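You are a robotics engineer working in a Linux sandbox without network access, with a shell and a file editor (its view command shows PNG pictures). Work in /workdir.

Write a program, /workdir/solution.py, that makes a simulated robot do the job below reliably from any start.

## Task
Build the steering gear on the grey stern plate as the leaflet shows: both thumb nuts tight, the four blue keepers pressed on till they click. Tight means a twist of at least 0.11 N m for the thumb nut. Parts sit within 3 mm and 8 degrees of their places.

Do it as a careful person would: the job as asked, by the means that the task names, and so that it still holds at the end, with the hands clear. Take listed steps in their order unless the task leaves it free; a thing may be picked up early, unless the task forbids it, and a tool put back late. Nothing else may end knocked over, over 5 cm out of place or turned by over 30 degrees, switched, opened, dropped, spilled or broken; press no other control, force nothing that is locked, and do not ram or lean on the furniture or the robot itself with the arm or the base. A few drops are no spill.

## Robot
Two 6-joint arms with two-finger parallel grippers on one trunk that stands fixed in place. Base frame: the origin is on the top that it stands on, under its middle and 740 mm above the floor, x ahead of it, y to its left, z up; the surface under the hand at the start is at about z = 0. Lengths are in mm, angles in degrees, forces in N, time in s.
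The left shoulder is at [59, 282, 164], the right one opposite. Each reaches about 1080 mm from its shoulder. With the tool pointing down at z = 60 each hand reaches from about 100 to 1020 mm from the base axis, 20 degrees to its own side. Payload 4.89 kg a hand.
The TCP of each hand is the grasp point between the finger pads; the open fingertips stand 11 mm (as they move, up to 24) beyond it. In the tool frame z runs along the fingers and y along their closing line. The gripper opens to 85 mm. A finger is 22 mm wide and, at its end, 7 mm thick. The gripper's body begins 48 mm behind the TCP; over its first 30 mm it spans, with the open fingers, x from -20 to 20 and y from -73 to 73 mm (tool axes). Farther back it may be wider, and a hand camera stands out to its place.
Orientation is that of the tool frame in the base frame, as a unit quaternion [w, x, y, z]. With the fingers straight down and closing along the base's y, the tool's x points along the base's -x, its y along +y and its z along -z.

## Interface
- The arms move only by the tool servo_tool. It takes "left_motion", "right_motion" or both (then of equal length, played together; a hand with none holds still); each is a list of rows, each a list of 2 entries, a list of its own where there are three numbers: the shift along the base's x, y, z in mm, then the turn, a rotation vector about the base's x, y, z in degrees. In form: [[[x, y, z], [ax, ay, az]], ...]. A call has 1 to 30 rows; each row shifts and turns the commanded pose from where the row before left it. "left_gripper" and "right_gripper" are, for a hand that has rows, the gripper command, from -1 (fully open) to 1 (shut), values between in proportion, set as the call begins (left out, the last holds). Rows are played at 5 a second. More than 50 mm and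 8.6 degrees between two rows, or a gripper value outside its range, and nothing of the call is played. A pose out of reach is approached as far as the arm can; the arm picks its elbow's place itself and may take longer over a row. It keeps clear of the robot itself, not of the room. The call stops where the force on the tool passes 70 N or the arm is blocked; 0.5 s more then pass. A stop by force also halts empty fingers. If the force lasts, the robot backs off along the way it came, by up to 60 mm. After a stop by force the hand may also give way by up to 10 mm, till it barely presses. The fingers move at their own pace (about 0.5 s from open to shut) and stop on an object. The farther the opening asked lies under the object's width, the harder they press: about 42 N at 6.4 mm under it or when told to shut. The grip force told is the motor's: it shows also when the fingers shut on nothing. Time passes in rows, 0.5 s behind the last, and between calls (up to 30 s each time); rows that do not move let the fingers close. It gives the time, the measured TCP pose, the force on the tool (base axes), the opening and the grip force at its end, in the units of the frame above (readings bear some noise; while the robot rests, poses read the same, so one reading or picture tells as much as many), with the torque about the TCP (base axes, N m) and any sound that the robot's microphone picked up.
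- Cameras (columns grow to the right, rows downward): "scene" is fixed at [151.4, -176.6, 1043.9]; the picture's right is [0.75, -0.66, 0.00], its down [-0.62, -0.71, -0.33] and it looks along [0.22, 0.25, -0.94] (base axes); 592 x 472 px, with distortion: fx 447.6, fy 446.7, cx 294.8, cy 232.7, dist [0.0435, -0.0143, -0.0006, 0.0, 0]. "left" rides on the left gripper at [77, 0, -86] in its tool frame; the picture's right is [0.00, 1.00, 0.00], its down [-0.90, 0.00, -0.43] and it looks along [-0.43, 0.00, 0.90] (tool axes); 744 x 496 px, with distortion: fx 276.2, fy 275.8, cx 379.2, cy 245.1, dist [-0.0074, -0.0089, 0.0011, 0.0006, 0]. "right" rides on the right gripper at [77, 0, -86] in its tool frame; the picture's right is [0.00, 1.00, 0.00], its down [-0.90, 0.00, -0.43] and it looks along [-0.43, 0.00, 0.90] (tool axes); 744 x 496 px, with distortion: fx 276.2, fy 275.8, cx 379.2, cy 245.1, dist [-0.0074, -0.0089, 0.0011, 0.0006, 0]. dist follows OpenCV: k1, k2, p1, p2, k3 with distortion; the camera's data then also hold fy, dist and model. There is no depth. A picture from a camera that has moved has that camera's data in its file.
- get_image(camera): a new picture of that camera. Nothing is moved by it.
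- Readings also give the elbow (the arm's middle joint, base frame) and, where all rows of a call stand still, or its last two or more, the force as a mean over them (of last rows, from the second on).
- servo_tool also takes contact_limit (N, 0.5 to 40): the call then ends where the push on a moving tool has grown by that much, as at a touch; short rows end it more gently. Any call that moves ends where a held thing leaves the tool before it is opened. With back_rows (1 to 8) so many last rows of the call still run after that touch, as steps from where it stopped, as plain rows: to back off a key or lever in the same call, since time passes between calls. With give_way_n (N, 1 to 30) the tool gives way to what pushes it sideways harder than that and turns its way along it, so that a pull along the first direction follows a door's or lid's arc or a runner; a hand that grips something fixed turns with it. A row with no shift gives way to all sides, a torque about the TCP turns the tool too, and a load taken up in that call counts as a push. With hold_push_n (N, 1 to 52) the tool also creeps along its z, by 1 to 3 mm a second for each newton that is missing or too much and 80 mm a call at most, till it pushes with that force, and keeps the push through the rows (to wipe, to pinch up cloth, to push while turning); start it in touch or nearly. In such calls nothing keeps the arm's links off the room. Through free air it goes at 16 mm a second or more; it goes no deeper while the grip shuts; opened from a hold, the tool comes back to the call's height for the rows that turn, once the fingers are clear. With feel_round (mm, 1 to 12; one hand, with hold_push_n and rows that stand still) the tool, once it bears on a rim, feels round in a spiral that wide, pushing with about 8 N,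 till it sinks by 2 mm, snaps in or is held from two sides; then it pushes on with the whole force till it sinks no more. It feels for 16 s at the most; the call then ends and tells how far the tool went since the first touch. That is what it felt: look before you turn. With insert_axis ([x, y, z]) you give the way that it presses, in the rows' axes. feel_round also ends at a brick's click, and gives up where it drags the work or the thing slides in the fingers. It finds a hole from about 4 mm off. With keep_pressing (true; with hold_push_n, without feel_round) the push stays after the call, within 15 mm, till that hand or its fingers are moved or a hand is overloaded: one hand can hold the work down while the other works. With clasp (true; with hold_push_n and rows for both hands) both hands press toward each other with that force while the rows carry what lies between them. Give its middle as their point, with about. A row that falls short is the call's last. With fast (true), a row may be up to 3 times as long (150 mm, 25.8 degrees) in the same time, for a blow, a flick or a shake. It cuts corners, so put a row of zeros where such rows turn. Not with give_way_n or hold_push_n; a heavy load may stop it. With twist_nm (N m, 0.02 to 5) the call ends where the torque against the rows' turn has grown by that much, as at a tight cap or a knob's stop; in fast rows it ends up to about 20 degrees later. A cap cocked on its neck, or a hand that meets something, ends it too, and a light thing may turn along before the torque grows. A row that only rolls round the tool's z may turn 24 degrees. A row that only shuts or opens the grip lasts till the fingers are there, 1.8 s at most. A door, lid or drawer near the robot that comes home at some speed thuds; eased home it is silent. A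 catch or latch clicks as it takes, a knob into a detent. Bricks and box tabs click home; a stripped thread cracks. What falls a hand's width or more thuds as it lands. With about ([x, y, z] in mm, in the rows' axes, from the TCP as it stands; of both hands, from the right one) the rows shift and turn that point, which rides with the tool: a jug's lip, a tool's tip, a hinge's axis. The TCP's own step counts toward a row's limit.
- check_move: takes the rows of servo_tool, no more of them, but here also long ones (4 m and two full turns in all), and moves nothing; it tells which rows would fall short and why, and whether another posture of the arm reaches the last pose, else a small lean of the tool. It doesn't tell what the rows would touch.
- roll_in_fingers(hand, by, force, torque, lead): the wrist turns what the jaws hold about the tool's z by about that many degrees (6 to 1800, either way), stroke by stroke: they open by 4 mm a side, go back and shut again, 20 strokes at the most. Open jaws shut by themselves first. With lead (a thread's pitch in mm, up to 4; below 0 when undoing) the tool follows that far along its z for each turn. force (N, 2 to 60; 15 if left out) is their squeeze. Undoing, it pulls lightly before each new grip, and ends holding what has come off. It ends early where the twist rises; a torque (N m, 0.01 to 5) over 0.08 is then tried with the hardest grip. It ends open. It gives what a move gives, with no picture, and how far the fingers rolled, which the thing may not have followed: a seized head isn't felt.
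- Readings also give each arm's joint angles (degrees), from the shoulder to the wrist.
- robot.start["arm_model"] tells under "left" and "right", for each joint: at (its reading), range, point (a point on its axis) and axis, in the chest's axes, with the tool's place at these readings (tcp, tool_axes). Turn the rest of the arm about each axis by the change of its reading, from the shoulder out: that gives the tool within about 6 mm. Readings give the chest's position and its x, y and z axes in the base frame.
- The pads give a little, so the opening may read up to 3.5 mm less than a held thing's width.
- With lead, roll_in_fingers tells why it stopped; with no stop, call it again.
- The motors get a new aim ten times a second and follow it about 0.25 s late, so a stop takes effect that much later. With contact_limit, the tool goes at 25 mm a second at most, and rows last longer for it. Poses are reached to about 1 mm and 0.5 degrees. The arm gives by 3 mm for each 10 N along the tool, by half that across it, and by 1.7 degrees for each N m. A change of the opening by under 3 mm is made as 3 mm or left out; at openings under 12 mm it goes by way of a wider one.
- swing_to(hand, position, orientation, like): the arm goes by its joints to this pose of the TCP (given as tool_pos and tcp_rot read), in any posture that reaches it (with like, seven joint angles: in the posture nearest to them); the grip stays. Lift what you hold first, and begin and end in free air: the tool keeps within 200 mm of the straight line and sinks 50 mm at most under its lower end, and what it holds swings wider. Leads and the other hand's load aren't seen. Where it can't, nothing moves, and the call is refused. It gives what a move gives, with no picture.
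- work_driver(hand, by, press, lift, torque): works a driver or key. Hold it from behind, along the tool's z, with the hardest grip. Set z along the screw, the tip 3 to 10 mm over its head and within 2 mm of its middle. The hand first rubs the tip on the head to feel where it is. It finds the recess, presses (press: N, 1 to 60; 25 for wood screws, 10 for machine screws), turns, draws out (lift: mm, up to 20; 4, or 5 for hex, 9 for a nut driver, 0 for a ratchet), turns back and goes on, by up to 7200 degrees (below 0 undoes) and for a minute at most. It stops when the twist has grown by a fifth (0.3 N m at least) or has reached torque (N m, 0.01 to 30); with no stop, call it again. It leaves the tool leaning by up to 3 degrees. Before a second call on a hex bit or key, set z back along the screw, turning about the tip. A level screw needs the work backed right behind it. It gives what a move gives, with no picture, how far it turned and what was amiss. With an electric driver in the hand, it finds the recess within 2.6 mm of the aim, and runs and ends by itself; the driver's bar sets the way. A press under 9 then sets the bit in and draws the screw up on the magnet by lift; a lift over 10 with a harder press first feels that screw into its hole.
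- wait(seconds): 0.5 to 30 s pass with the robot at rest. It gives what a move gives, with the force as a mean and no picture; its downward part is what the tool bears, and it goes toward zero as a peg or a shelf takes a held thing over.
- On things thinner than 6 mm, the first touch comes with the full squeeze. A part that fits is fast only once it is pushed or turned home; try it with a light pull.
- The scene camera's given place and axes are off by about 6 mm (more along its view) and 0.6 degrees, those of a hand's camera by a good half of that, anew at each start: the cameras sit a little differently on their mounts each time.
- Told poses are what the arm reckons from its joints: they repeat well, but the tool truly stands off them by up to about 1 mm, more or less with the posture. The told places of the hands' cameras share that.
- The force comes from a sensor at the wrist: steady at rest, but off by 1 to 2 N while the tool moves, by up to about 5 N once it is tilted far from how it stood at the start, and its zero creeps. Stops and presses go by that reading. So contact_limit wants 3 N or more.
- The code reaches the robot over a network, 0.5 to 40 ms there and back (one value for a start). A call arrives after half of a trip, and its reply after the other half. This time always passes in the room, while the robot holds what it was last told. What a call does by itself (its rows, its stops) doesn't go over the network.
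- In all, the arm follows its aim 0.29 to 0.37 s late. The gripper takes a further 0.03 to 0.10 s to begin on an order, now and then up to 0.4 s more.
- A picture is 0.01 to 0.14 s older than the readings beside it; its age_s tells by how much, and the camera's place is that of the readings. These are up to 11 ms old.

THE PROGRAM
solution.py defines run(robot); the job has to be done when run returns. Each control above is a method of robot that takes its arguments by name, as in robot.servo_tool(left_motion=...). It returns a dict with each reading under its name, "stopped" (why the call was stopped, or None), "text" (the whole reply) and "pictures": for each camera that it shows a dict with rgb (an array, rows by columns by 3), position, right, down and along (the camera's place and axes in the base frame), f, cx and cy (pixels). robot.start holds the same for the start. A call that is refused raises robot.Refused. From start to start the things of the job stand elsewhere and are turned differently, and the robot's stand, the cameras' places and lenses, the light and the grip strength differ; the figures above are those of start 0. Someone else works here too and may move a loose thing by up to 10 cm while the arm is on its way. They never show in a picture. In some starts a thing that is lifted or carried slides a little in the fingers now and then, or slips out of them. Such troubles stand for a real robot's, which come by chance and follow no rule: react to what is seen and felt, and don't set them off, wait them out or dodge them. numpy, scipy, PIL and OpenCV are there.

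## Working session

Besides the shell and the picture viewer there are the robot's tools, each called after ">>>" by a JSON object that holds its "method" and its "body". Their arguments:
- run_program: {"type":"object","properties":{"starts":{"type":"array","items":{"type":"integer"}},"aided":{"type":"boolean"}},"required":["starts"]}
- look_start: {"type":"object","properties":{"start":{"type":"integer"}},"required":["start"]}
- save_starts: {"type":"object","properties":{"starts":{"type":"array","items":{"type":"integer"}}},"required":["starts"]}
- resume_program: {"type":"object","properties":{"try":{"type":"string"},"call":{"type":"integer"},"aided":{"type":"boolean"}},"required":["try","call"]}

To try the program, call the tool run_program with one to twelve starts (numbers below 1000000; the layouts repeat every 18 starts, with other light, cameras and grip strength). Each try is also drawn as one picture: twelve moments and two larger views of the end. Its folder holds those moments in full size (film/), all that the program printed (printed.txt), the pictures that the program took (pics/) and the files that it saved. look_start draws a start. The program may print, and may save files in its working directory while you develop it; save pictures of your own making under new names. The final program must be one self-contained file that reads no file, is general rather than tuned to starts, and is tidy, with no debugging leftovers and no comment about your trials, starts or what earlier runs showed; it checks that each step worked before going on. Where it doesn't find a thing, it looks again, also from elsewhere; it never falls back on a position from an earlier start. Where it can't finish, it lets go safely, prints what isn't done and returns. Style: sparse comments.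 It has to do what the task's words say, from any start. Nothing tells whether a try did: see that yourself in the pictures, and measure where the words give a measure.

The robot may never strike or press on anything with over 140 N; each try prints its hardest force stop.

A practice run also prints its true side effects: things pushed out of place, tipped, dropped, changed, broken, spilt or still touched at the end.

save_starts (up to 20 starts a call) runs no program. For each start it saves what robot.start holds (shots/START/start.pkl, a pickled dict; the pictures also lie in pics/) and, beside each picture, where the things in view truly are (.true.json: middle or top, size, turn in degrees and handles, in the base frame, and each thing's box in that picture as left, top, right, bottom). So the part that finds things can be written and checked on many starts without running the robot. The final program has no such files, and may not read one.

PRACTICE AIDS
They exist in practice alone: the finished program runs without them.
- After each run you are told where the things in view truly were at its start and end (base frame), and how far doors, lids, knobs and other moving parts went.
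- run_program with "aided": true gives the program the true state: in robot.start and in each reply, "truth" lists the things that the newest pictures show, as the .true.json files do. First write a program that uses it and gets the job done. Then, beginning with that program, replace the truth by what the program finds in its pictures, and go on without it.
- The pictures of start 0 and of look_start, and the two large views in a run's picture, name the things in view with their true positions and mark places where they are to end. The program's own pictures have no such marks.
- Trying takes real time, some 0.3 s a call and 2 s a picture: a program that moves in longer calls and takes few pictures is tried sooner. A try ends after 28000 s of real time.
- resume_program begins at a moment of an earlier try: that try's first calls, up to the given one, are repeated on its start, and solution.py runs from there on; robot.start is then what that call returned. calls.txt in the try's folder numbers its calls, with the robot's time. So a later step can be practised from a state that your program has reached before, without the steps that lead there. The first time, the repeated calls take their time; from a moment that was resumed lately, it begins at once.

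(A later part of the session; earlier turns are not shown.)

View /workdir/runs/002_start1/pics/000_scene.png

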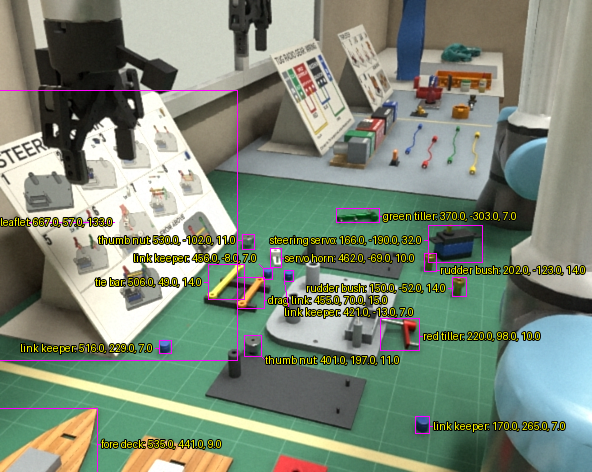

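```bash
cd /workdir; mkdir -p v; cat > mont.py <<'E'
import pickle, numpy as np, cv2, json
ims=[]
for s in range(18):
    d=pickle.load(open(f'shots/{s}/start.pkl','rb'))
    p=d['pictures']['scene']
    print(s,p['position'],p['along'],p['rgb'].shape,p['f'], d['pictures']['left']['rgb'].shape, d['pictures']['left']['f'], d['left_tool_pos'],d['right_tool_pos'], d['chest position'])
    im=cv2.resize(p['rgb'][...,::-1],(592,472)).copy()
    cv2.putText(im,str(s),(5,25),0,1,(0,0,255),2)
    ims.append(im)
for k in range(3):
    cv2.imwrite(f'v/sc{k}.png',np.vstack([np.hstack(ims[k*6:k*6+3]),np.hstack(ims[k*6+3:k*6+6])]))
for s in range(18):
    T={}
    for c in ('scene','left','right'):
        for t in json.load(open(f'shots/{s}/pics/000_{c}.true.json'))['things']:
            T[(t['name'],tuple(t['centre']))]=t
    print(s)
    for k in sorted(T): 
        t=T[k]; print('   ',t['name'],t['centre'],t['size'],t['yaw'],t['tilt'],t['foot_top_z'], t.get('handles',''))
E
python3 mont.py
```

```text
0 [ 151.4 -176.6 1043.9] [ 0.219   0.2488 -0.9435] (472, 592, 3) 447.6 (496, 744, 3) 276.2 [599.1, 282.1, 327.1] [502.3, -250.0, 365.3] [-0.1, 0.0, 163.9]
1 [154.6 792.5 473.4] [ 0.2754 -0.8646 -0.4202] (472, 592, 3) 573.0 (496, 744, 3) 276.2 [552.9, 257.9, 272.1] [564.5, -228.4, 340.4] [0.1, -0.1, 164.1]
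2 [  87.3  -84.6 1145.4] [ 1.829e-01 -2.000e-04 -9.831e-01] (472, 592, 3) 421.2 (496, 744, 3) 276.2 [605.8, 237.1, 308.5] [530.1, -185.1, 363.7] [-0.0, 0.0, 164.0]
3 [ -84.7  -61.7 1075.6] [ 0.3405  0.0062 -0.9402] (472, 592, 3) 494.2 (496, 744, 3) 276.2 [547.8, 120.1, 318.3] [599.6, -377.3, 274.2] [0.1, -0.2, 163.8]
4 [  26.3   69.6 1142.9] [ 0.2823 -0.0584 -0.9575] (472, 592, 3) 314.8 (496, 744, 3) 276.2 [546.8, 128.2, 309.8] [576.8, -464.8, 356.4] [-0.0, -0.1, 163.9]
5 [ 115.4 -264.6 1092.3] [ 0.2219  0.2515 -0.9421] (472, 592, 3) 636.3 (496, 744, 3) 276.2 [466.9, 85.6, 354.3] [625.2, -505.8, 276.4] [0.1, -0.1, 163.9]
6 [ 146.9   72.7 1065.5] [ 0.1843 -0.1327 -0.9739] (472, 592, 3) 478.4 (496, 744, 3) 276.2 [534.7, 168.6, 356.9] [504.5, -243.5, 357.4] [-0.1, -0.1, 163.9]
7 [ 129.9   19.1 1088.2] [ 0.2425 -0.1519 -0.9582] (472, 592, 3) 446.0 (496, 744, 3) 276.2 [541.1, 148.6, 371.0] [643.1, -359.8, 304.4] [0.1, -0.1, 163.9]
8 [ -34.7   61.8 1004.7] [ 0.3761 -0.1715 -0.9106] (472, 592, 3) 497.1 (496, 744, 3) 276.2 [583.9, 175.7, 271.8] [602.9, -256.8, 286.2] [-0.1, -0.0, 163.9]
9 [ -83.7   57.3 1072.4] [ 0.4104 -0.0208 -0.9117] (472, 592, 3) 490.5 (496, 744, 3) 276.2 [577.5, 266.2, 314.9] [615.3, -295.0, 294.6] [-0.2, -0.1, 163.9]
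10 [ 115.9  193.1 1041.8] [ 0.2612 -0.2367 -0.9358] (472, 592, 3) 559.1 (496, 744, 3) 276.2 [511.0, 232.4, 351.9] [508.4, -236.9, 327.9] [0.2, 0.1, 164.0]
11 [ -18.  -721.3  656.2] [ 0.3231  0.7379 -0.5925] (472, 592, 3) 636.3 (496, 744, 3) 276.2 [570.7, 266.5, 341.8] [540.7, -150.5, 352.8] [0.1, 0.1, 163.9]
12 [ 130.7  167.8 1027.6] [ 0.2071 -0.1899 -0.9597] (472, 592, 3) 428.2 (496, 744, 3) 276.2 [532.0, 177.4, 328.6] [532.8, -270.3, 287.0] [-0.0, -0.0, 163.9]
13 [ 124.8  281.3 1003.3] [ 0.149  -0.342  -0.9278] (472, 592, 3) 516.0 (496, 744, 3) 276.2 [542.8, 141.5, 329.4] [515.9, -220.5, 302.4] [0.0, 0.1, 164.0]
14 [ -73.5   46.2 1400.9] [ 0.3207 -0.0541 -0.9456] (472, 592, 3) 636.3 (496, 744, 3) 276.2 [627.8, 279.0, 325.6] [618.7, -282.4, 341.6] [0.1, -0.1, 163.9]
15 [  88.4  101.8 1071.1] [ 0.2195 -0.2062 -0.9536] (472, 592, 3) 431.3 (496, 744, 3) 276.2 [559.6, 42.1, 304.3] [475.4, -413.3, 330.3] [0.0, -0.2, 163.8]
16 [  62.4  167.7 1048.5] [ 0.2975 -0.2637 -0.9176] (472, 592, 3) 484.1 (496, 744, 3) 276.2 [546.6, 126.4, 299.9] [467.9, -384.5, 356.0] [-0.1, -0.1, 164.0]
17 [-128.5 -116.9 1423.8] [ 0.3464  0.0958 -0.9332] (472, 592, 3) 636.3 (496, 744, 3) 276.2 [538.3, 159.8, 315.1] [541.4, -260.4, 354.5] [-0.0, 0.0, 164.0]
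0
    drag link [454.0, 76.0, 14.0] [90.0, 14.0, 5.0] -91.0 0 [12.0, 17.0] 
    fore deck [535.0, 441.0, 9.0] [167.0, 104.0, 18.0] -90.0 0 [0.0, 18.0] 
    green tiller [476.0, -219.0, 7.0] [16.0, 85.0, 51.0] 0.0 90 [-2.0, 16.0] 
    leaflet [667.0, 31.0, 133.0] [420.0, 193.0, 265.0] -89.0 0 [0.0, 265.0] 
    link keeper [210.0, 134.0, 7.0] [14.0, 14.0, 13.0] -88.0 0 [0.0, 13.0] 
    link keeper [374.0, -244.0, 7.0] [14.0, 14.0, 13.0] 174.0 0 [0.0, 13.0] 
    link keeper [436.0, 175.0, 7.0] [14.0, 14.0, 13.0] -3.0 0 [0.0, 13.0] 
    link keeper [465.0, 224.0, 7.0] [14.0, 14.0, 13.0] -77.0 0 [0.0, 13.0] 
    red tiller [352.0, 324.0, 7.0] [16.0, 55.0, 51.0] 81.0 90 [-2.0, 16.0] 
    rudder bush [394.0, -25.0, 14.0] [19.0, 19.0, 28.0] 23.0 0 [0.0, 28.0] 
    rudder bush [454.0, -3.0, 14.0] [19.0, 19.0, 28.0] 112.0 0 [0.0, 28.0] 
    servo horn [534.0, -123.0, 10.0] [16.0, 45.0, 19.0] 177.0 0 [0.0, 19.0] 
    steering servo [166.0, -225.0, 32.0] [96.0, 30.0, 64.0] -92.0 0 [0.0, 64.0] 
    thumb nut [145.0, 294.0, 11.0] [22.0, 22.0, 22.0] -40.0 0 [0.0, 22.0] 
    thumb nut [486.0, -61.0, 11.0] [22.0, 22.0, 22.0] 154.0 0 [0.0, 22.0] 
    tie bar [505.0, 70.0, 14.0] [114.0, 14.0, 5.0] -90.0 0 [12.0, 17.0] 
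1
    drag link [455.0, 70.0, 15.0] [90.0, 14.0, 5.0] -90.0 0 [12.0, 17.0] 
    fore deck [535.0, 441.0, 9.0] [167.0, 104.0, 18.0] -90.0 0 [0.0, 18.0] 
    green tiller [370.0, -303.0, 7.0] [16.0, 85.0, 51.0] -149.0 90 [-2.0, 16.0] 
    leaflet [667.0, 57.0, 133.0] [420.0, 193.0, 265.0] -89.0 0 [0.0, 265.0] 
    link keeper [170.0, 265.0, 7.0] [14.0, 14.0, 13.0] 57.0 0 [0.0, 13.0] 
    link keeper [421.0, -13.0, 7.0] [14.0, 14.0, 13.0] 129.0 0 [0.0, 13.0] 
    link keeper [456.0, -8.0, 7.0] [14.0, 14.0, 13.0] -80.0 0 [0.0, 13.0] 
    link keeper [516.0, 229.0, 7.0] [14.0, 14.0, 13.0] -139.0 0 [0.0, 13.0] 
    red tiller [220.0, 98.0, 10.0] [16.0, 55.0, 51.0] -12.0 100 [-4.0, 25.0] 
    rudder bush [150.0, -52.0, 14.0] [19.0, 19.0, 28.0] 163.0 0 [0.0, 28.0] 
    rudder bush [202.0, -123.0, 14.0] [19.0, 19.0, 28.0] 2.0 0 [0.0, 28.0] 
    servo horn [462.0, -69.0, 10.0] [16.0, 45.0, 19.0] 27.0 0 [0.0, 19.0] 
    steering servo [166.0, -190.0, 32.0] [96.0, 30.0, 64.0] 36.0 0 [0.0, 64.0] 
    thumb nut [401.0, 197.0, 11.0] [22.0, 22.0, 22.0] 0.0 0 [0.0, 22.0] 
    thumb nut [530.0, -102.0, 11.0] [22.0, 22.0, 22.0] 98.0 0 [0.0, 22.0] 
    tie bar [506.0, 49.0, 14.0] [114.0, 14.0, 5.0] -92.0 0 [12.0, 17.0] 
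2
    drag link [455.0, -30.0, 15.0] [90.0, 14.0, 5.0] -90.0 0 [12.0, 17.0] 
    fore deck [535.0, 341.0, 9.0] [167.0, 104.0, 18.0] -90.0 0 [0.0, 18.0] 
    green tiller [435.0, -431.0, 7.0] [16.0, 85.0, 51.0] 27.0 90 [-2.0, 16.0] 
    leaflet [638.0, -146.0, 133.0] [420.0, 193.0, 265.0] -90.0 0 [0.0, 265.0] 
    link keeper [420.0, 223.0, 7.0] [14.0, 14.0, 13.0] -127.0 0 [0.0, 13.0] 
    link keeper [443.0, -337.0, 7.0] [14.0, 14.0, 13.0] -166.0 0 [0.0, 13.0] 
    link keeper [479.0, 172.0, 7.0] [14.0, 14.0, 13.0] -62.0 0 [0.0, 13.0] 
    link keeper [533.0, 170.0, 7.0] [14.0, 14.0, 13.0] -86.0 0 [0.0, 13.0] 
    red tiller [146.0, 136.0, 7.0] [16.0, 55.0, 51.0] -162.0 90 [-2.0, 16.0] 
    rudder bush [132.0, -60.0, 14.0] [19.0, 19.0, 28.0] -46.0 0 [0.0, 28.0] 
    rudder bush [487.0, 210.0, 14.0] [19.0, 19.0, 28.0] -174.0 0 [0.0, 28.0] 
    servo horn [285.0, -409.0, 10.0] [16.0, 45.0, 19.0] 152.0 0 [0.0, 19.0] 
    steering servo [134.0, -131.0, 32.0] [96.0, 30.0, 64.0] -176.0 0 [0.0, 64.0] 
    thumb nut [177.0, 10.0, 11.0] [22.0, 22.0, 22.0] -166.0 0 [0.0, 22.0] 
    thumb nut [222.0, -9.0, 11.0] [22.0, 22.0, 22.0] -135.0 0 [0.0, 22.0] 
    tie bar [503.0, -48.0, 14.0] [114.0, 14.0, 5.0] -95.0 0 [12.0, 17.0] 
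3
    drag link [455.0, 70.0, 15.0] [90.0, 14.0, 5.0] -90.0 0 [12.0, 17.0] 
    green tiller [159.0, -18.0, 7.0] [16.0, 85.0, 51.0] 152.0 90 [-2.0, 16.0] 
    leaflet [656.0, 29.0, 133.0] [420.0, 193.0, 265.0] -94.0 0 [0.0, 265.0] 
    link keeper [177.0, 119.0, 7.0] [14.0, 14.0, 13.0] 24.0 0 [0.0, 13.0] 
    link keeper [396.0, 166.0, 7.0] [14.0, 14.0, 13.0] 30.0 0 [0.0, 13.0] 
    link keeper [427.0, -235.0, 7.0] [14.0, 14.0, 13.0] 37.0 0 [0.0, 13.0] 
    link keeper [487.0, 245.0, 7.0] [14.0, 14.0, 13.0] -156.0 0 [0.0, 13.0] 
    red tiller [118.0, 190.0, 7.0] [16.0, 55.0, 51.0] 148.0 90 [-2.0, 16.0] 
    rudder bush [268.0, -54.0, 8.0] [19.0, 19.0, 28.0] -161.0 82 [-6.0, 22.0] 
    rudder bush [385.0, -102.0, 18.0] [19.0, 19.0, 28.0] 132.0 0 [4.0, 32.0] 
    servo horn [211.0, -157.0, 10.0] [16.0, 45.0, 19.0] 11.0 0 [0.0, 19.0] 
    steering servo [512.0, -255.0, 32.0] [96.0, 30.0, 64.0] 52.0 0 [0.0, 64.0] 
    thumb nut [157.0, -121.0, 11.0] [22.0, 22.0, 22.0] -111.0 0 [0.0, 22.0] 
    thumb nut [413.0, 58.0, 12.0] [22.0, 22.0, 22.0] -178.0 9 [-1.0, 24.0] 
    tie bar [517.0, 63.0, 14.0] [114.0, 14.0, 5.0] -90.0 0 [12.0, 17.0] 
4
    aft deck [355.0, 345.0, 16.0] [139.0, 104.0, 32.0] -90.0 0 [0.0, 32.0] 
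    drag link [405.0, -30.0, 15.0] [90.0, 14.0, 5.0] -90.0 0 [12.0, 17.0] 
    fore deck [485.0, 341.0, 9.0] [167.0, 104.0, 18.0] -90.0 0 [0.0, 18.0] 
    green tiller [234.0, -338.0, 7.0] [16.0, 85.0, 51.0] 20.0 90 [-2.0, 16.0] 
    leaflet [591.0, -106.0, 133.0] [420.0, 193.0, 265.0] -89.0 0 [0.0, 265.0] 
    link keeper [354.0, -314.0, 7.0] [14.0, 14.0, 13.0] -118.0 0 [0.0, 13.0] 
    link keeper [358.0, 241.0, 7.0] [14.0, 14.0, 13.0] 119.0 0 [0.0, 13.0] 
    link keeper [402.0, 221.0, 7.0] [14.0, 14.0, 13.0] -147.0 0 [0.0, 13.0] 
    red tiller [84.0, 214.0, 7.0] [16.0, 55.0, 51.0] 102.0 90 [-2.0, 16.0] 
    rudder bush [293.0, -198.0, 18.0] [19.0, 19.0, 28.0] -60.0 0 [4.0, 32.0] 
    rudder bush [403.0, 122.0, 14.0] [19.0, 19.0, 28.0] 5.0 0 [0.0, 28.0] 
    servo horn [126.0, 21.0, 10.0] [16.0, 45.0, 19.0] -179.0 0 [0.0, 19.0] 
    steering servo [449.0, -257.0, 32.0] [96.0, 30.0, 64.0] -95.0 0 [0.0, 64.0] 
    thumb nut [200.0, 86.0, 11.0] [22.0, 22.0, 22.0] 157.0 0 [0.0, 22.0] 
    thumb nut [420.0, -154.0, 11.0] [22.0, 22.0, 22.0] -106.0 0 [0.0, 22.0] 
    tie bar [447.0, -24.0, 14.0] [114.0, 14.0, 5.0] -99.0 0 [12.0, 17.0] 
5
    drag link [455.0, 70.0, 15.0] [90.0, 14.0, 5.0] -90.0 0 [12.0, 17.0] 
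    green tiller [393.0, -238.0, 7.0] [16.0, 85.0, 51.0] -32.0 90 [-2.0, 16.0] 
    leaflet [662.0, -39.0, 133.0] [420.0, 193.0, 265.0] -88.0 0 [0.0, 265.0] 
    link keeper [139.0, 136.0, 7.0] [14.0, 14.0, 13.0] 52.0 0 [0.0, 13.0] 
    link keeper [206.0, 104.0, 7.0] [14.0, 14.0, 13.0] -53.0 0 [0.0, 13.0] 
    link keeper [218.0, 169.0, 7.0] [14.0, 14.0, 13.0] -1.0 0 [0.0, 13.0] 
    link keeper [483.0, -332.0, 7.0] [14.0, 14.0, 13.0] -22.0 0 [0.0, 13.0] 
    red tiller [266.0, -44.0, 15.0] [16.0, 55.0, 51.0] 60.0 90 [-2.0, 32.0] 
    rudder bush [123.0, 193.0, 14.0] [19.0, 19.0, 28.0] -156.0 0 [0.0, 28.0] 
    rudder bush [456.0, -39.0, 14.0] [19.0, 19.0, 28.0] -62.0 0 [0.0, 28.0] 
    servo horn [147.0, 52.0, 10.0] [16.0, 45.0, 19.0] 38.0 0 [0.0, 19.0] 
    steering servo [504.0, -130.0, 32.0] [96.0, 30.0, 64.0] 121.0 0 [0.0, 64.0] 
    thumb nut [347.0, -45.0, 11.0] [22.0, 22.0, 22.0] -55.0 0 [0.0, 22.0] 
    thumb nut [413.0, 18.0, 12.0] [22.0, 22.0, 22.0] 142.0 9 [-1.0, 25.0] 
    tie bar [498.0, 0.0, 10.0] [114.0, 14.0, 5.0] -85.0 7 [0.0, 20.0] 
6
    drag link [460.0, 67.0, 15.0] [90.0, 14.0, 5.0] -92.0 0 [12.0, 17.0] 
    green tiller [299.0, 198.0, 10.0] [16.0, 85.0, 51.0] 138.0 90 [0.0, 21.0] 
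    leaflet [661.0, -78.0, 133.0] [420.0, 193.0, 265.0] -91.0 0 [0.0, 265.0] 
    link keeper [216.0, -207.0, 7.0] [14.0, 14.0, 13.0] 71.0 0 [0.0, 13.0] 
    link keeper [231.0, 84.0, 7.0] [14.0, 14.0, 13.0] 25.0 0 [0.0, 13.0] 
    link keeper [536.0, -12.0, 7.0] [14.0, 14.0, 13.0] 62.0 0 [0.0, 13.0] 
    link keeper [579.0, 178.0, 7.0] [14.0, 14.0, 13.0] 107.0 0 [0.0, 13.0] 
    red tiller [475.0, 201.0, 7.0] [16.0, 55.0, 51.0] -5.0 90 [-2.0, 16.0] 
    rudder bush [118.0, 39.0, 14.0] [19.0, 19.0, 28.0] 159.0 0 [0.0, 28.0] 
    rudder bush [476.0, -15.0, 14.0] [19.0, 19.0, 28.0] 27.0 0 [0.0, 28.0] 
    servo horn [508.0, -94.0, 10.0] [16.0, 45.0, 19.0] -39.0 0 [0.0, 19.0] 
    steering servo [478.0, -199.0, 32.0] [96.0, 30.0, 64.0] 71.0 0 [0.0, 64.0] 
    thumb nut [121.0, -117.0, 11.0] [22.0, 22.0, 22.0] 102.0 0 [0.0, 22.0] 
    thumb nut [297.0, 252.0, 15.0] [22.0, 22.0, 22.0] -179.0 0 [4.0, 26.0] 
    tie bar [501.0, 75.0, 14.0] [114.0, 14.0, 5.0] -93.0 0 [12.0, 17.0] 
7
    drag link [460.0, 71.0, 15.0] [90.0, 14.0, 5.0] -93.0 0 [12.0, 17.0] 
    green tiller [359.0, -75.0, 13.0] [16.0, 85.0, 51.0] 31.0 20 [-26.0, 51.0] 
    leaflet [664.0, -29.0, 133.0] [420.0, 193.0, 265.0] -91.0 0 [0.0, 265.0] 
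    link keeper [203.0, -174.0, 7.0] [14.0, 14.0, 13.0] -27.0 0 [0.0, 13.0] 
    link keeper [495.0, -107.0, 7.0] [14.0, 14.0, 13.0] -85.0 0 [0.0, 13.0] 
    link keeper [498.0, -1.0, 7.0] [14.0, 14.0, 13.0] -21.0 0 [0.0, 13.0] 
    link keeper [608.0, 280.0, 7.0] [14.0, 14.0, 13.0] 82.0 0 [0.0, 13.0] 
    red tiller [515.0, 240.0, 7.0] [16.0, 55.0, 51.0] -60.0 90 [-2.0, 16.0] 
    rudder bush [217.0, 90.0, 14.0] [19.0, 19.0, 28.0] -137.0 0 [0.0, 28.0] 
    rudder bush [517.0, -215.0, 14.0] [19.0, 19.0, 28.0] 171.0 0 [0.0, 28.0] 
    servo horn [436.0, -221.0, 10.0] [16.0, 45.0, 19.0] -129.0 0 [0.0, 19.0] 
    steering servo [235.0, -338.0, 32.0] [96.0, 30.0, 64.0] 21.0 0 [0.0, 64.0] 
    thumb nut [149.0, -14.0, 11.0] [22.0, 22.0, 22.0] -108.0 0 [0.0, 22.0] 
    thumb nut [248.0, -181.0, 10.0] [22.0, 22.0, 22.0] 0.0 90 [-4.0, 25.0] 
    tie bar [538.0, 74.0, 3.0] [114.0, 14.0, 5.0] -86.0 0 [0.0, 5.0] 
8
    drag link [405.0, 20.0, 15.0] [90.0, 14.0, 5.0] -90.0 0 [12.0, 17.0] 
    fore deck [485.0, 391.0, 9.0] [167.0, 104.0, 18.0] -90.0 0 [0.0, 18.0] 
    green tiller [348.0, 21.0, 21.0] [16.0, 85.0, 51.0] 0.0 105 [-2.0, 44.0] 
    leaflet [614.0, -20.0, 133.0] [420.0, 193.0, 265.0] -90.0 0 [0.0, 265.0] 
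    link keeper [131.0, 57.0, 7.0] [14.0, 14.0, 13.0] -76.0 0 [0.0, 13.0] 
    link keeper [153.0, 138.0, 7.0] [14.0, 14.0, 13.0] 3.0 0 [0.0, 13.0] 
    link keeper [183.0, -290.0, 7.0] [14.0, 14.0, 13.0] 163.0 0 [0.0, 13.0] 
    link keeper [431.0, -71.0, 7.0] [14.0, 14.0, 13.0] 156.0 0 [0.0, 13.0] 
    red tiller [285.0, 264.0, 9.0] [16.0, 55.0, 51.0] -122.0 90 [0.0, 19.0] 
    rudder bush [352.0, -379.0, 14.0] [19.0, 19.0, 28.0] 16.0 0 [0.0, 28.0] 
    rudder bush [366.0, 278.0, 14.0] [19.0, 19.0, 28.0] 97.0 0 [0.0, 28.0] 
    servo horn [295.0, -268.0, 10.0] [16.0, 45.0, 19.0] -116.0 0 [0.0, 19.0] 
    steering servo [148.0, -32.0, 32.0] [96.0, 30.0, 64.0] 73.0 0 [0.0, 64.0] 
    thumb nut [131.0, 258.0, 11.0] [22.0, 22.0, 22.0] 77.0 0 [0.0, 22.0] 
    thumb nut [298.0, -361.0, 11.0] [22.0, 22.0, 22.0] -1.0 0 [0.0, 22.0] 
    tie bar [441.0, 22.0, 14.0] [114.0, 14.0, 5.0] -95.0 0 [12.0, 17.0] 
9
    drag link [455.0, 70.0, 15.0] [90.0, 14.0, 5.0] -90.0 0 [12.0, 17.0] 
    fore deck [535.0, 441.0, 9.0] [167.0, 104.0, 18.0] -90.0 0 [0.0, 18.0] 
    green tiller [251.0, -102.0, 11.0] [16.0, 85.0, 51.0] 25.0 90 [1.0, 20.0] 
    leaflet [647.0, 28.0, 133.0] [420.0, 193.0, 265.0] -91.0 0 [0.0, 265.0] 
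    link keeper [205.0, 245.0, 7.0] [14.0, 14.0, 13.0] -64.0 0 [0.0, 13.0] 
    link keeper [415.0, 139.0, 7.0] [14.0, 14.0, 13.0] -22.0 0 [0.0, 13.0] 
    link keeper [423.0, 92.0, 7.0] [14.0, 14.0, 13.0] -97.0 0 [0.0, 13.0] 
    link keeper [440.0, -23.0, 7.0] [14.0, 14.0, 13.0] -15.0 0 [0.0, 13.0] 
    red tiller [216.0, -25.0, 7.0] [16.0, 55.0, 51.0] -62.0 90 [-2.0, 16.0] 
    rudder bush [262.0, 293.0, 18.0] [19.0, 19.0, 28.0] -80.0 0 [4.0, 32.0] 
    rudder bush [511.0, -166.0, 14.0] [19.0, 19.0, 28.0] 138.0 0 [0.0, 28.0] 
    servo horn [525.0, -287.0, 10.0] [16.0, 45.0, 19.0] -130.0 0 [0.0, 19.0] 
    steering servo [103.0, -106.0, 32.0] [96.0, 30.0, 64.0] 79.0 0 [0.0, 64.0] 
    thumb nut [357.0, -39.0, 12.0] [22.0, 22.0, 22.0] 129.0 8 [-1.0, 25.0] 
    thumb nut [561.0, 282.0, 11.0] [22.0, 22.0, 22.0] -48.0 0 [0.0, 22.0] 
    tie bar [514.0, 76.0, 14.0] [114.0, 14.0, 5.0] -87.0 0 [12.0, 17.0] 
10
    drag link [455.0, 70.0, 15.0] [90.0, 14.0, 5.0] -90.0 0 [12.0, 17.0] 
    fore deck [535.0, 441.0, 9.0] [167.0, 104.0, 18.0] -90.0 0 [0.0, 18.0] 
    green tiller [473.0, -73.0, 7.0] [16.0, 85.0, 51.0] 126.0 90 [-2.0, 16.0] 
    leaflet [664.0, 30.0, 133.0] [420.0, 193.0, 265.0] -90.0 0 [0.0, 265.0] 
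    link keeper [131.0, -76.0, 7.0] [14.0, 14.0, 13.0] 105.0 0 [0.0, 13.0] 
    link keeper [326.0, 179.0, 7.0] [14.0, 14.0, 13.0] -49.0 0 [0.0, 13.0] 
    link keeper [443.0, 304.0, 7.0] [14.0, 14.0, 13.0] -108.0 0 [0.0, 13.0] 
    link keeper [465.0, 197.0, 7.0] [14.0, 14.0, 13.0] 91.0 0 [0.0, 13.0] 
    red tiller [307.0, 258.0, 11.0] [16.0, 55.0, 51.0] 20.0 90 [2.0, 20.0] 
    rudder bush [136.0, 69.0, 14.0] [19.0, 19.0, 28.0] -93.0 0 [0.0, 28.0] 
    rudder bush [236.0, -34.0, 14.0] [19.0, 19.0, 28.0] -107.0 0 [0.0, 28.0] 
    servo horn [387.0, -320.0, 10.0] [16.0, 45.0, 19.0] -144.0 0 [0.0, 19.0] 
    steering servo [277.0, -365.0, 32.0] [96.0, 30.0, 64.0] 175.0 0 [0.0, 64.0] 
    thumb nut [153.0, -25.0, 11.0] [22.0, 22.0, 22.0] -42.0 0 [0.0, 22.0] 
    thumb nut [209.0, 196.0, 11.0] [22.0, 22.0, 22.0] 116.0 0 [0.0, 22.0] 
    tie bar [490.0, 105.0, 14.0] [114.0, 14.0, 5.0] -91.0 12 [0.0, 29.0] 
11
    drag link [455.0, 70.0, 15.0] [90.0, 14.0, 5.0] -90.0 0 [12.0, 17.0] 
    fore deck [535.0, 441.0, 9.0] [167.0, 104.0, 18.0] -90.0 0 [0.0, 18.0] 
    green tiller [291.0, -120.0, 11.0] [16.0, 85.0, 51.0] 177.0 90 [2.0, 20.0] 
    leaflet [646.0, 31.0, 133.0] [420.0, 193.0, 265.0] -93.0 0 [0.0, 265.0] 
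    link keeper [157.0, 48.0, 7.0] [14.0, 14.0, 13.0] -9.0 0 [0.0, 13.0] 
    link keeper [430.0, -244.0, 7.0] [14.0, 14.0, 13.0] -121.0 0 [0.0, 13.0] 
    link keeper [433.0, -13.0, 7.0] [14.0, 14.0, 13.0] -171.0 0 [0.0, 13.0] 
    link keeper [466.0, 257.0, 7.0] [14.0, 14.0, 13.0] 171.0 0 [0.0, 13.0] 
    red tiller [341.0, 218.0, 11.0] [16.0, 55.0, 51.0] 43.0 90 [1.0, 21.0] 
    rudder bush [202.0, -88.0, 14.0] [19.0, 19.0, 28.0] -67.0 0 [0.0, 28.0] 
    rudder bush [520.0, 296.0, 14.0] [19.0, 19.0, 28.0] 161.0 0 [0.0, 28.0] 
    servo horn [210.0, 75.0, 10.0] [16.0, 45.0, 19.0] 94.0 0 [0.0, 19.0] 
    steering servo [319.0, -311.0, 32.0] [96.0, 30.0, 64.0] 37.0 0 [0.0, 64.0] 
    thumb nut [218.0, -187.0, 11.0] [22.0, 22.0, 22.0] -65.0 0 [0.0, 22.0] 
    thumb nut [232.0, 119.0, 12.0] [22.0, 22.0, 22.0] -32.0 9 [-1.0, 25.0] 
    tie bar [496.0, 69.0, 14.0] [114.0, 14.0, 5.0] -97.0 0 [12.0, 17.0] 
12
    drag link [455.0, 70.0, 15.0] [90.0, 14.0, 5.0] -90.0 0 [12.0, 17.0] 
    fore deck [535.0, 441.0, 9.0] [167.0, 104.0, 18.0] -90.0 0 [0.0, 18.0] 
    green tiller [419.0, -301.0, 7.0] [16.0, 85.0, 51.0] 106.0 90 [-2.0, 16.0] 
    leaflet [664.0, 30.0, 133.0] [420.0, 193.0, 265.0] -90.0 0 [0.0, 265.0] 
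    link keeper [230.0, 27.0, 7.0] [14.0, 14.0, 13.0] -13.0 0 [0.0, 13.0] 
    link keeper [438.0, -2.0, 7.0] [14.0, 14.0, 13.0] 68.0 0 [0.0, 13.0] 
    link keeper [460.0, -50.0, 7.0] [14.0, 14.0, 13.0] 112.0 0 [0.0, 13.0] 
    link keeper [491.0, 156.0, 7.0] [14.0, 14.0, 13.0] -105.0 0 [0.0, 13.0] 
    red tiller [411.0, 81.0, 13.0] [16.0, 55.0, 51.0] -178.0 110 [-6.0, 33.0] 
    rudder bush [178.0, -21.0, 14.0] [19.0, 19.0, 28.0] 5.0 0 [0.0, 28.0] 
    rudder bush [492.0, -91.0, 14.0] [19.0, 19.0, 28.0] 7.0 0 [0.0, 28.0] 
    servo horn [342.0, -252.0, 10.0] [16.0, 45.0, 19.0] -164.0 0 [0.0, 19.0] 
    steering servo [519.0, -239.0, 32.0] [96.0, 30.0, 64.0] 96.0 0 [0.0, 64.0] 
    thumb nut [115.0, 187.0, 11.0] [22.0, 22.0, 22.0] -120.0 0 [0.0, 22.0] 
    thumb nut [183.0, 94.0, 11.0] [22.0, 22.0, 22.0] 133.0 0 [0.0, 22.0] 
    tie bar [505.0, 70.0, 14.0] [114.0, 14.0, 5.0] -90.0 0 [12.0, 17.0] 
13
    drag link [455.0, 70.0, 15.0] [90.0, 14.0, 5.0] -90.0 0 [12.0, 17.0] 
    green tiller [280.0, -160.0, 7.0] [16.0, 85.0, 51.0] 3.0 90 [-2.0, 16.0] 
    leaflet [664.0, 27.0, 133.0] [420.0, 193.0, 265.0] -92.0 0 [0.0, 265.0] 
    link keeper [372.0, 334.0, 7.0] [14.0, 14.0, 13.0] 14.0 0 [0.0, 13.0] 
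    link keeper [423.0, 155.0, 7.0] [14.0, 14.0, 13.0] 11.0 0 [0.0, 13.0] 
    link keeper [468.0, -177.0, 7.0] [14.0, 14.0, 13.0] 156.0 0 [0.0, 13.0] 
    link keeper [475.0, -141.0, 7.0] [14.0, 14.0, 13.0] 68.0 0 [0.0, 13.0] 
    red tiller [312.0, 215.0, 11.0] [16.0, 55.0, 51.0] -179.0 90 [2.0, 20.0] 
    rudder bush [128.0, -213.0, 14.0] [19.0, 19.0, 28.0] -55.0 0 [0.0, 28.0] 
    rudder bush [227.0, 2.0, 14.0] [19.0, 19.0, 28.0] 28.0 0 [0.0, 28.0] 
    servo horn [420.0, -21.0, 10.0] [16.0, 45.0, 19.0] 132.0 0 [0.0, 19.0] 
    steering servo [210.0, -315.0, 32.0] [96.0, 30.0, 64.0] -102.0 0 [0.0, 64.0] 
    thumb nut [213.0, 162.0, 11.0] [22.0, 22.0, 22.0] 47.0 0 [0.0, 22.0] 
    thumb nut [497.0, -31.0, 11.0] [22.0, 22.0, 22.0] 28.0 0 [0.0, 22.0] 
    tie bar [495.0, 72.0, 14.0] [114.0, 14.0, 5.0] -83.0 0 [12.0, 17.0] 
14
    drag link [459.0, 64.0, 14.0] [90.0, 14.0, 5.0] -89.0 0 [12.0, 17.0] 
    fore deck [535.0, 441.0, 9.0] [167.0, 104.0, 18.0] -90.0 0 [0.0, 18.0] 
    green tiller [422.0, -60.0, 9.0] [16.0, 85.0, 51.0] -90.0 88 [-2.0, 21.0] 
    leaflet [658.0, 19.0, 133.0] [420.0, 193.0, 265.0] -88.0 0 [0.0, 265.0] 
    link keeper [133.0, 104.0, 7.0] [14.0, 14.0, 13.0] 127.0 0 [0.0, 13.0] 
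    link keeper [354.0, -212.0, 7.0] [14.0, 14.0, 13.0] -162.0 0 [0.0, 13.0] 
    link keeper [398.0, 177.0, 7.0] [14.0, 14.0, 13.0] 42.0 0 [0.0, 13.0] 
    link keeper [503.0, -56.0, 7.0] [14.0, 14.0, 13.0] -81.0 0 [0.0, 13.0] 
    red tiller [452.0, 248.0, 7.0] [16.0, 55.0, 51.0] -177.0 90 [-2.0, 16.0] 
    rudder bush [219.0, -6.0, 14.0] [19.0, 19.0, 28.0] -81.0 0 [0.0, 28.0] 
    rudder bush [508.0, 185.0, 14.0] [19.0, 19.0, 28.0] -6.0 0 [0.0, 28.0] 
    servo horn [177.0, -145.0, 10.0] [16.0, 45.0, 19.0] 71.0 0 [0.0, 19.0] 
    steering servo [186.0, -263.0, 32.0] [96.0, 30.0, 64.0] -175.0 0 [0.0, 64.0] 
    thumb nut [209.0, 227.0, 11.0] [22.0, 22.0, 22.0] -167.0 0 [0.0, 22.0] 
    thumb nut [540.0, -245.0, 11.0] [22.0, 22.0, 22.0] 69.0 0 [0.0, 22.0] 
    tie bar [495.0, 77.0, 14.0] [114.0, 14.0, 5.0] -90.0 0 [12.0, 17.0] 
15
    drag link [405.0, 20.0, 15.0] [90.0, 14.0, 5.0] -90.0 0 [12.0, 17.0] 
    green tiller [266.0, -79.0, 13.0] [16.0, 85.0, 51.0] 76.0 109 [-6.0, 32.0] 
    leaflet [609.0, -36.0, 133.0] [420.0, 193.0, 265.0] -91.0 0 [0.0, 265.0] 
    link keeper [340.0, -403.0, 7.0] [14.0, 14.0, 13.0] -142.0 0 [0.0, 13.0] 
    link keeper [410.0, 120.0, 7.0] [14.0, 14.0, 13.0] 166.0 0 [0.0, 13.0] 
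    link keeper [410.0, 285.0, 7.0] [14.0, 14.0, 13.0] 95.0 0 [0.0, 13.0] 
    link keeper [431.0, -245.0, 7.0] [14.0, 14.0, 13.0] 12.0 0 [0.0, 13.0] 
    red tiller [165.0, 25.0, 9.0] [16.0, 55.0, 51.0] -22.0 81 [-6.0, 24.0] 
    rudder bush [317.0, 213.0, 18.0] [19.0, 19.0, 28.0] 162.0 0 [4.0, 32.0] 
    rudder bush [353.0, -261.0, 14.0] [19.0, 19.0, 28.0] 23.0 180 [0.0, 28.0] 
    servo horn [109.0, -182.0, 10.0] [16.0, 45.0, 19.0] 174.0 0 [0.0, 19.0] 
    steering servo [156.0, -142.0, 32.0] [96.0, 30.0, 64.0] -84.0 0 [0.0, 64.0] 
    thumb nut [257.0, 131.0, 12.0] [22.0, 22.0, 22.0] -173.0 6 [-1.0, 24.0] 
    thumb nut [555.0, 226.0, 11.0] [22.0, 22.0, 22.0] 155.0 0 [0.0, 22.0] 
    tie bar [484.0, -36.0, 3.0] [114.0, 14.0, 5.0] -90.0 0 [0.0, 5.0] 
16
    drag link [455.0, -30.0, 15.0] [90.0, 14.0, 5.0] -90.0 0 [12.0, 17.0] 
    fore deck [535.0, 341.0, 9.0] [167.0, 104.0, 18.0] -90.0 0 [0.0, 18.0] 
    green tiller [512.0, -283.0, 7.0] [16.0, 85.0, 51.0] -28.0 90 [-2.0, 16.0] 
    leaflet [642.0, -3.0, 133.0] [420.0, 193.0, 265.0] -89.0 0 [0.0, 265.0] 
    link keeper [116.0, 138.0, 7.0] [14.0, 14.0, 13.0] 46.0 0 [0.0, 13.0] 
    link keeper [194.0, 153.0, 7.0] [14.0, 14.0, 13.0] 21.0 0 [0.0, 13.0] 
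    link keeper [200.0, -316.0, 7.0] [14.0, 14.0, 13.0] 1.0 0 [0.0, 13.0] 
    link keeper [297.0, 86.0, 7.0] [14.0, 14.0, 13.0] -57.0 0 [0.0, 13.0] 
    red tiller [445.0, -166.0, 7.0] [16.0, 55.0, 51.0] 114.0 90 [-2.0, 16.0] 
    rudder bush [214.0, -35.0, 14.0] [19.0, 19.0, 28.0] 6.0 0 [0.0, 28.0] 
    rudder bush [331.0, -307.0, 14.0] [19.0, 19.0, 28.0] -39.0 0 [0.0, 28.0] 
    servo horn [475.0, -327.0, 10.0] [16.0, 45.0, 19.0] -19.0 0 [0.0, 19.0] 
    steering servo [73.0, -82.0, 32.0] [96.0, 30.0, 64.0] -8.0 0 [0.0, 64.0] 
    thumb nut [153.0, 46.0, 11.0] [22.0, 22.0, 22.0] 114.0 0 [0.0, 22.0] 
    thumb nut [414.0, -338.0, 11.0] [22.0, 22.0, 22.0] 32.0 0 [0.0, 22.0] 
    tie bar [496.0, -36.0, 14.0] [114.0, 14.0, 5.0] -85.0 0 [12.0, 17.0] 
17
    drag link [455.0, 20.0, 15.0] [90.0, 14.0, 5.0] -90.0 0 [12.0, 17.0] 
    fore deck [535.0, 391.0, 9.0] [167.0, 104.0, 18.0] -90.0 0 [0.0, 18.0] 
    green tiller [412.0, 110.0, 11.0] [16.0, 85.0, 51.0] -180.0 81 [-6.0, 29.0] 
    leaflet [645.0, 11.0, 133.0] [420.0, 193.0, 265.0] -93.0 0 [0.0, 265.0] 
    link keeper [443.0, 109.0, 7.0] [14.0, 14.0, 13.0] -51.0 0 [0.0, 13.0] 
    link keeper [444.0, -246.0, 7.0] [14.0, 14.0, 13.0] 36.0 0 [0.0, 13.0] 
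    link keeper [495.0, -107.0, 7.0] [14.0, 14.0, 13.0] 28.0 0 [0.0, 13.0] 
    link keeper [621.0, 267.0, 7.0] [14.0, 14.0, 13.0] -104.0 0 [0.0, 13.0] 
    red tiller [202.0, 242.0, 7.0] [16.0, 55.0, 51.0] 66.0 90 [-2.0, 16.0] 
    rudder bush [198.0, 39.0, 14.0] [19.0, 19.0, 28.0] 99.0 0 [0.0, 28.0] 
    rudder bush [201.0, -15.0, 14.0] [19.0, 19.0, 28.0] -94.0 0 [0.0, 28.0] 
    servo horn [519.0, -306.0, 10.0] [16.0, 45.0, 19.0] -119.0 0 [0.0, 19.0] 
    steering servo [306.0, -350.0, 32.0] [96.0, 30.0, 64.0] -8.0 0 [0.0, 64.0] 
    thumb nut [170.0, 147.0, 11.0] [22.0, 22.0, 22.0] 5.0 0 [0.0, 22.0] 
    thumb nut [219.0, 87.0, 11.0] [22.0, 22.0, 22.0] 129.0 0 [0.0, 22.0] 
    tie bar [503.0, 40.0, 14.0] [114.0, 14.0, 5.0] -87.0 0 [12.0, 17.0] 
```

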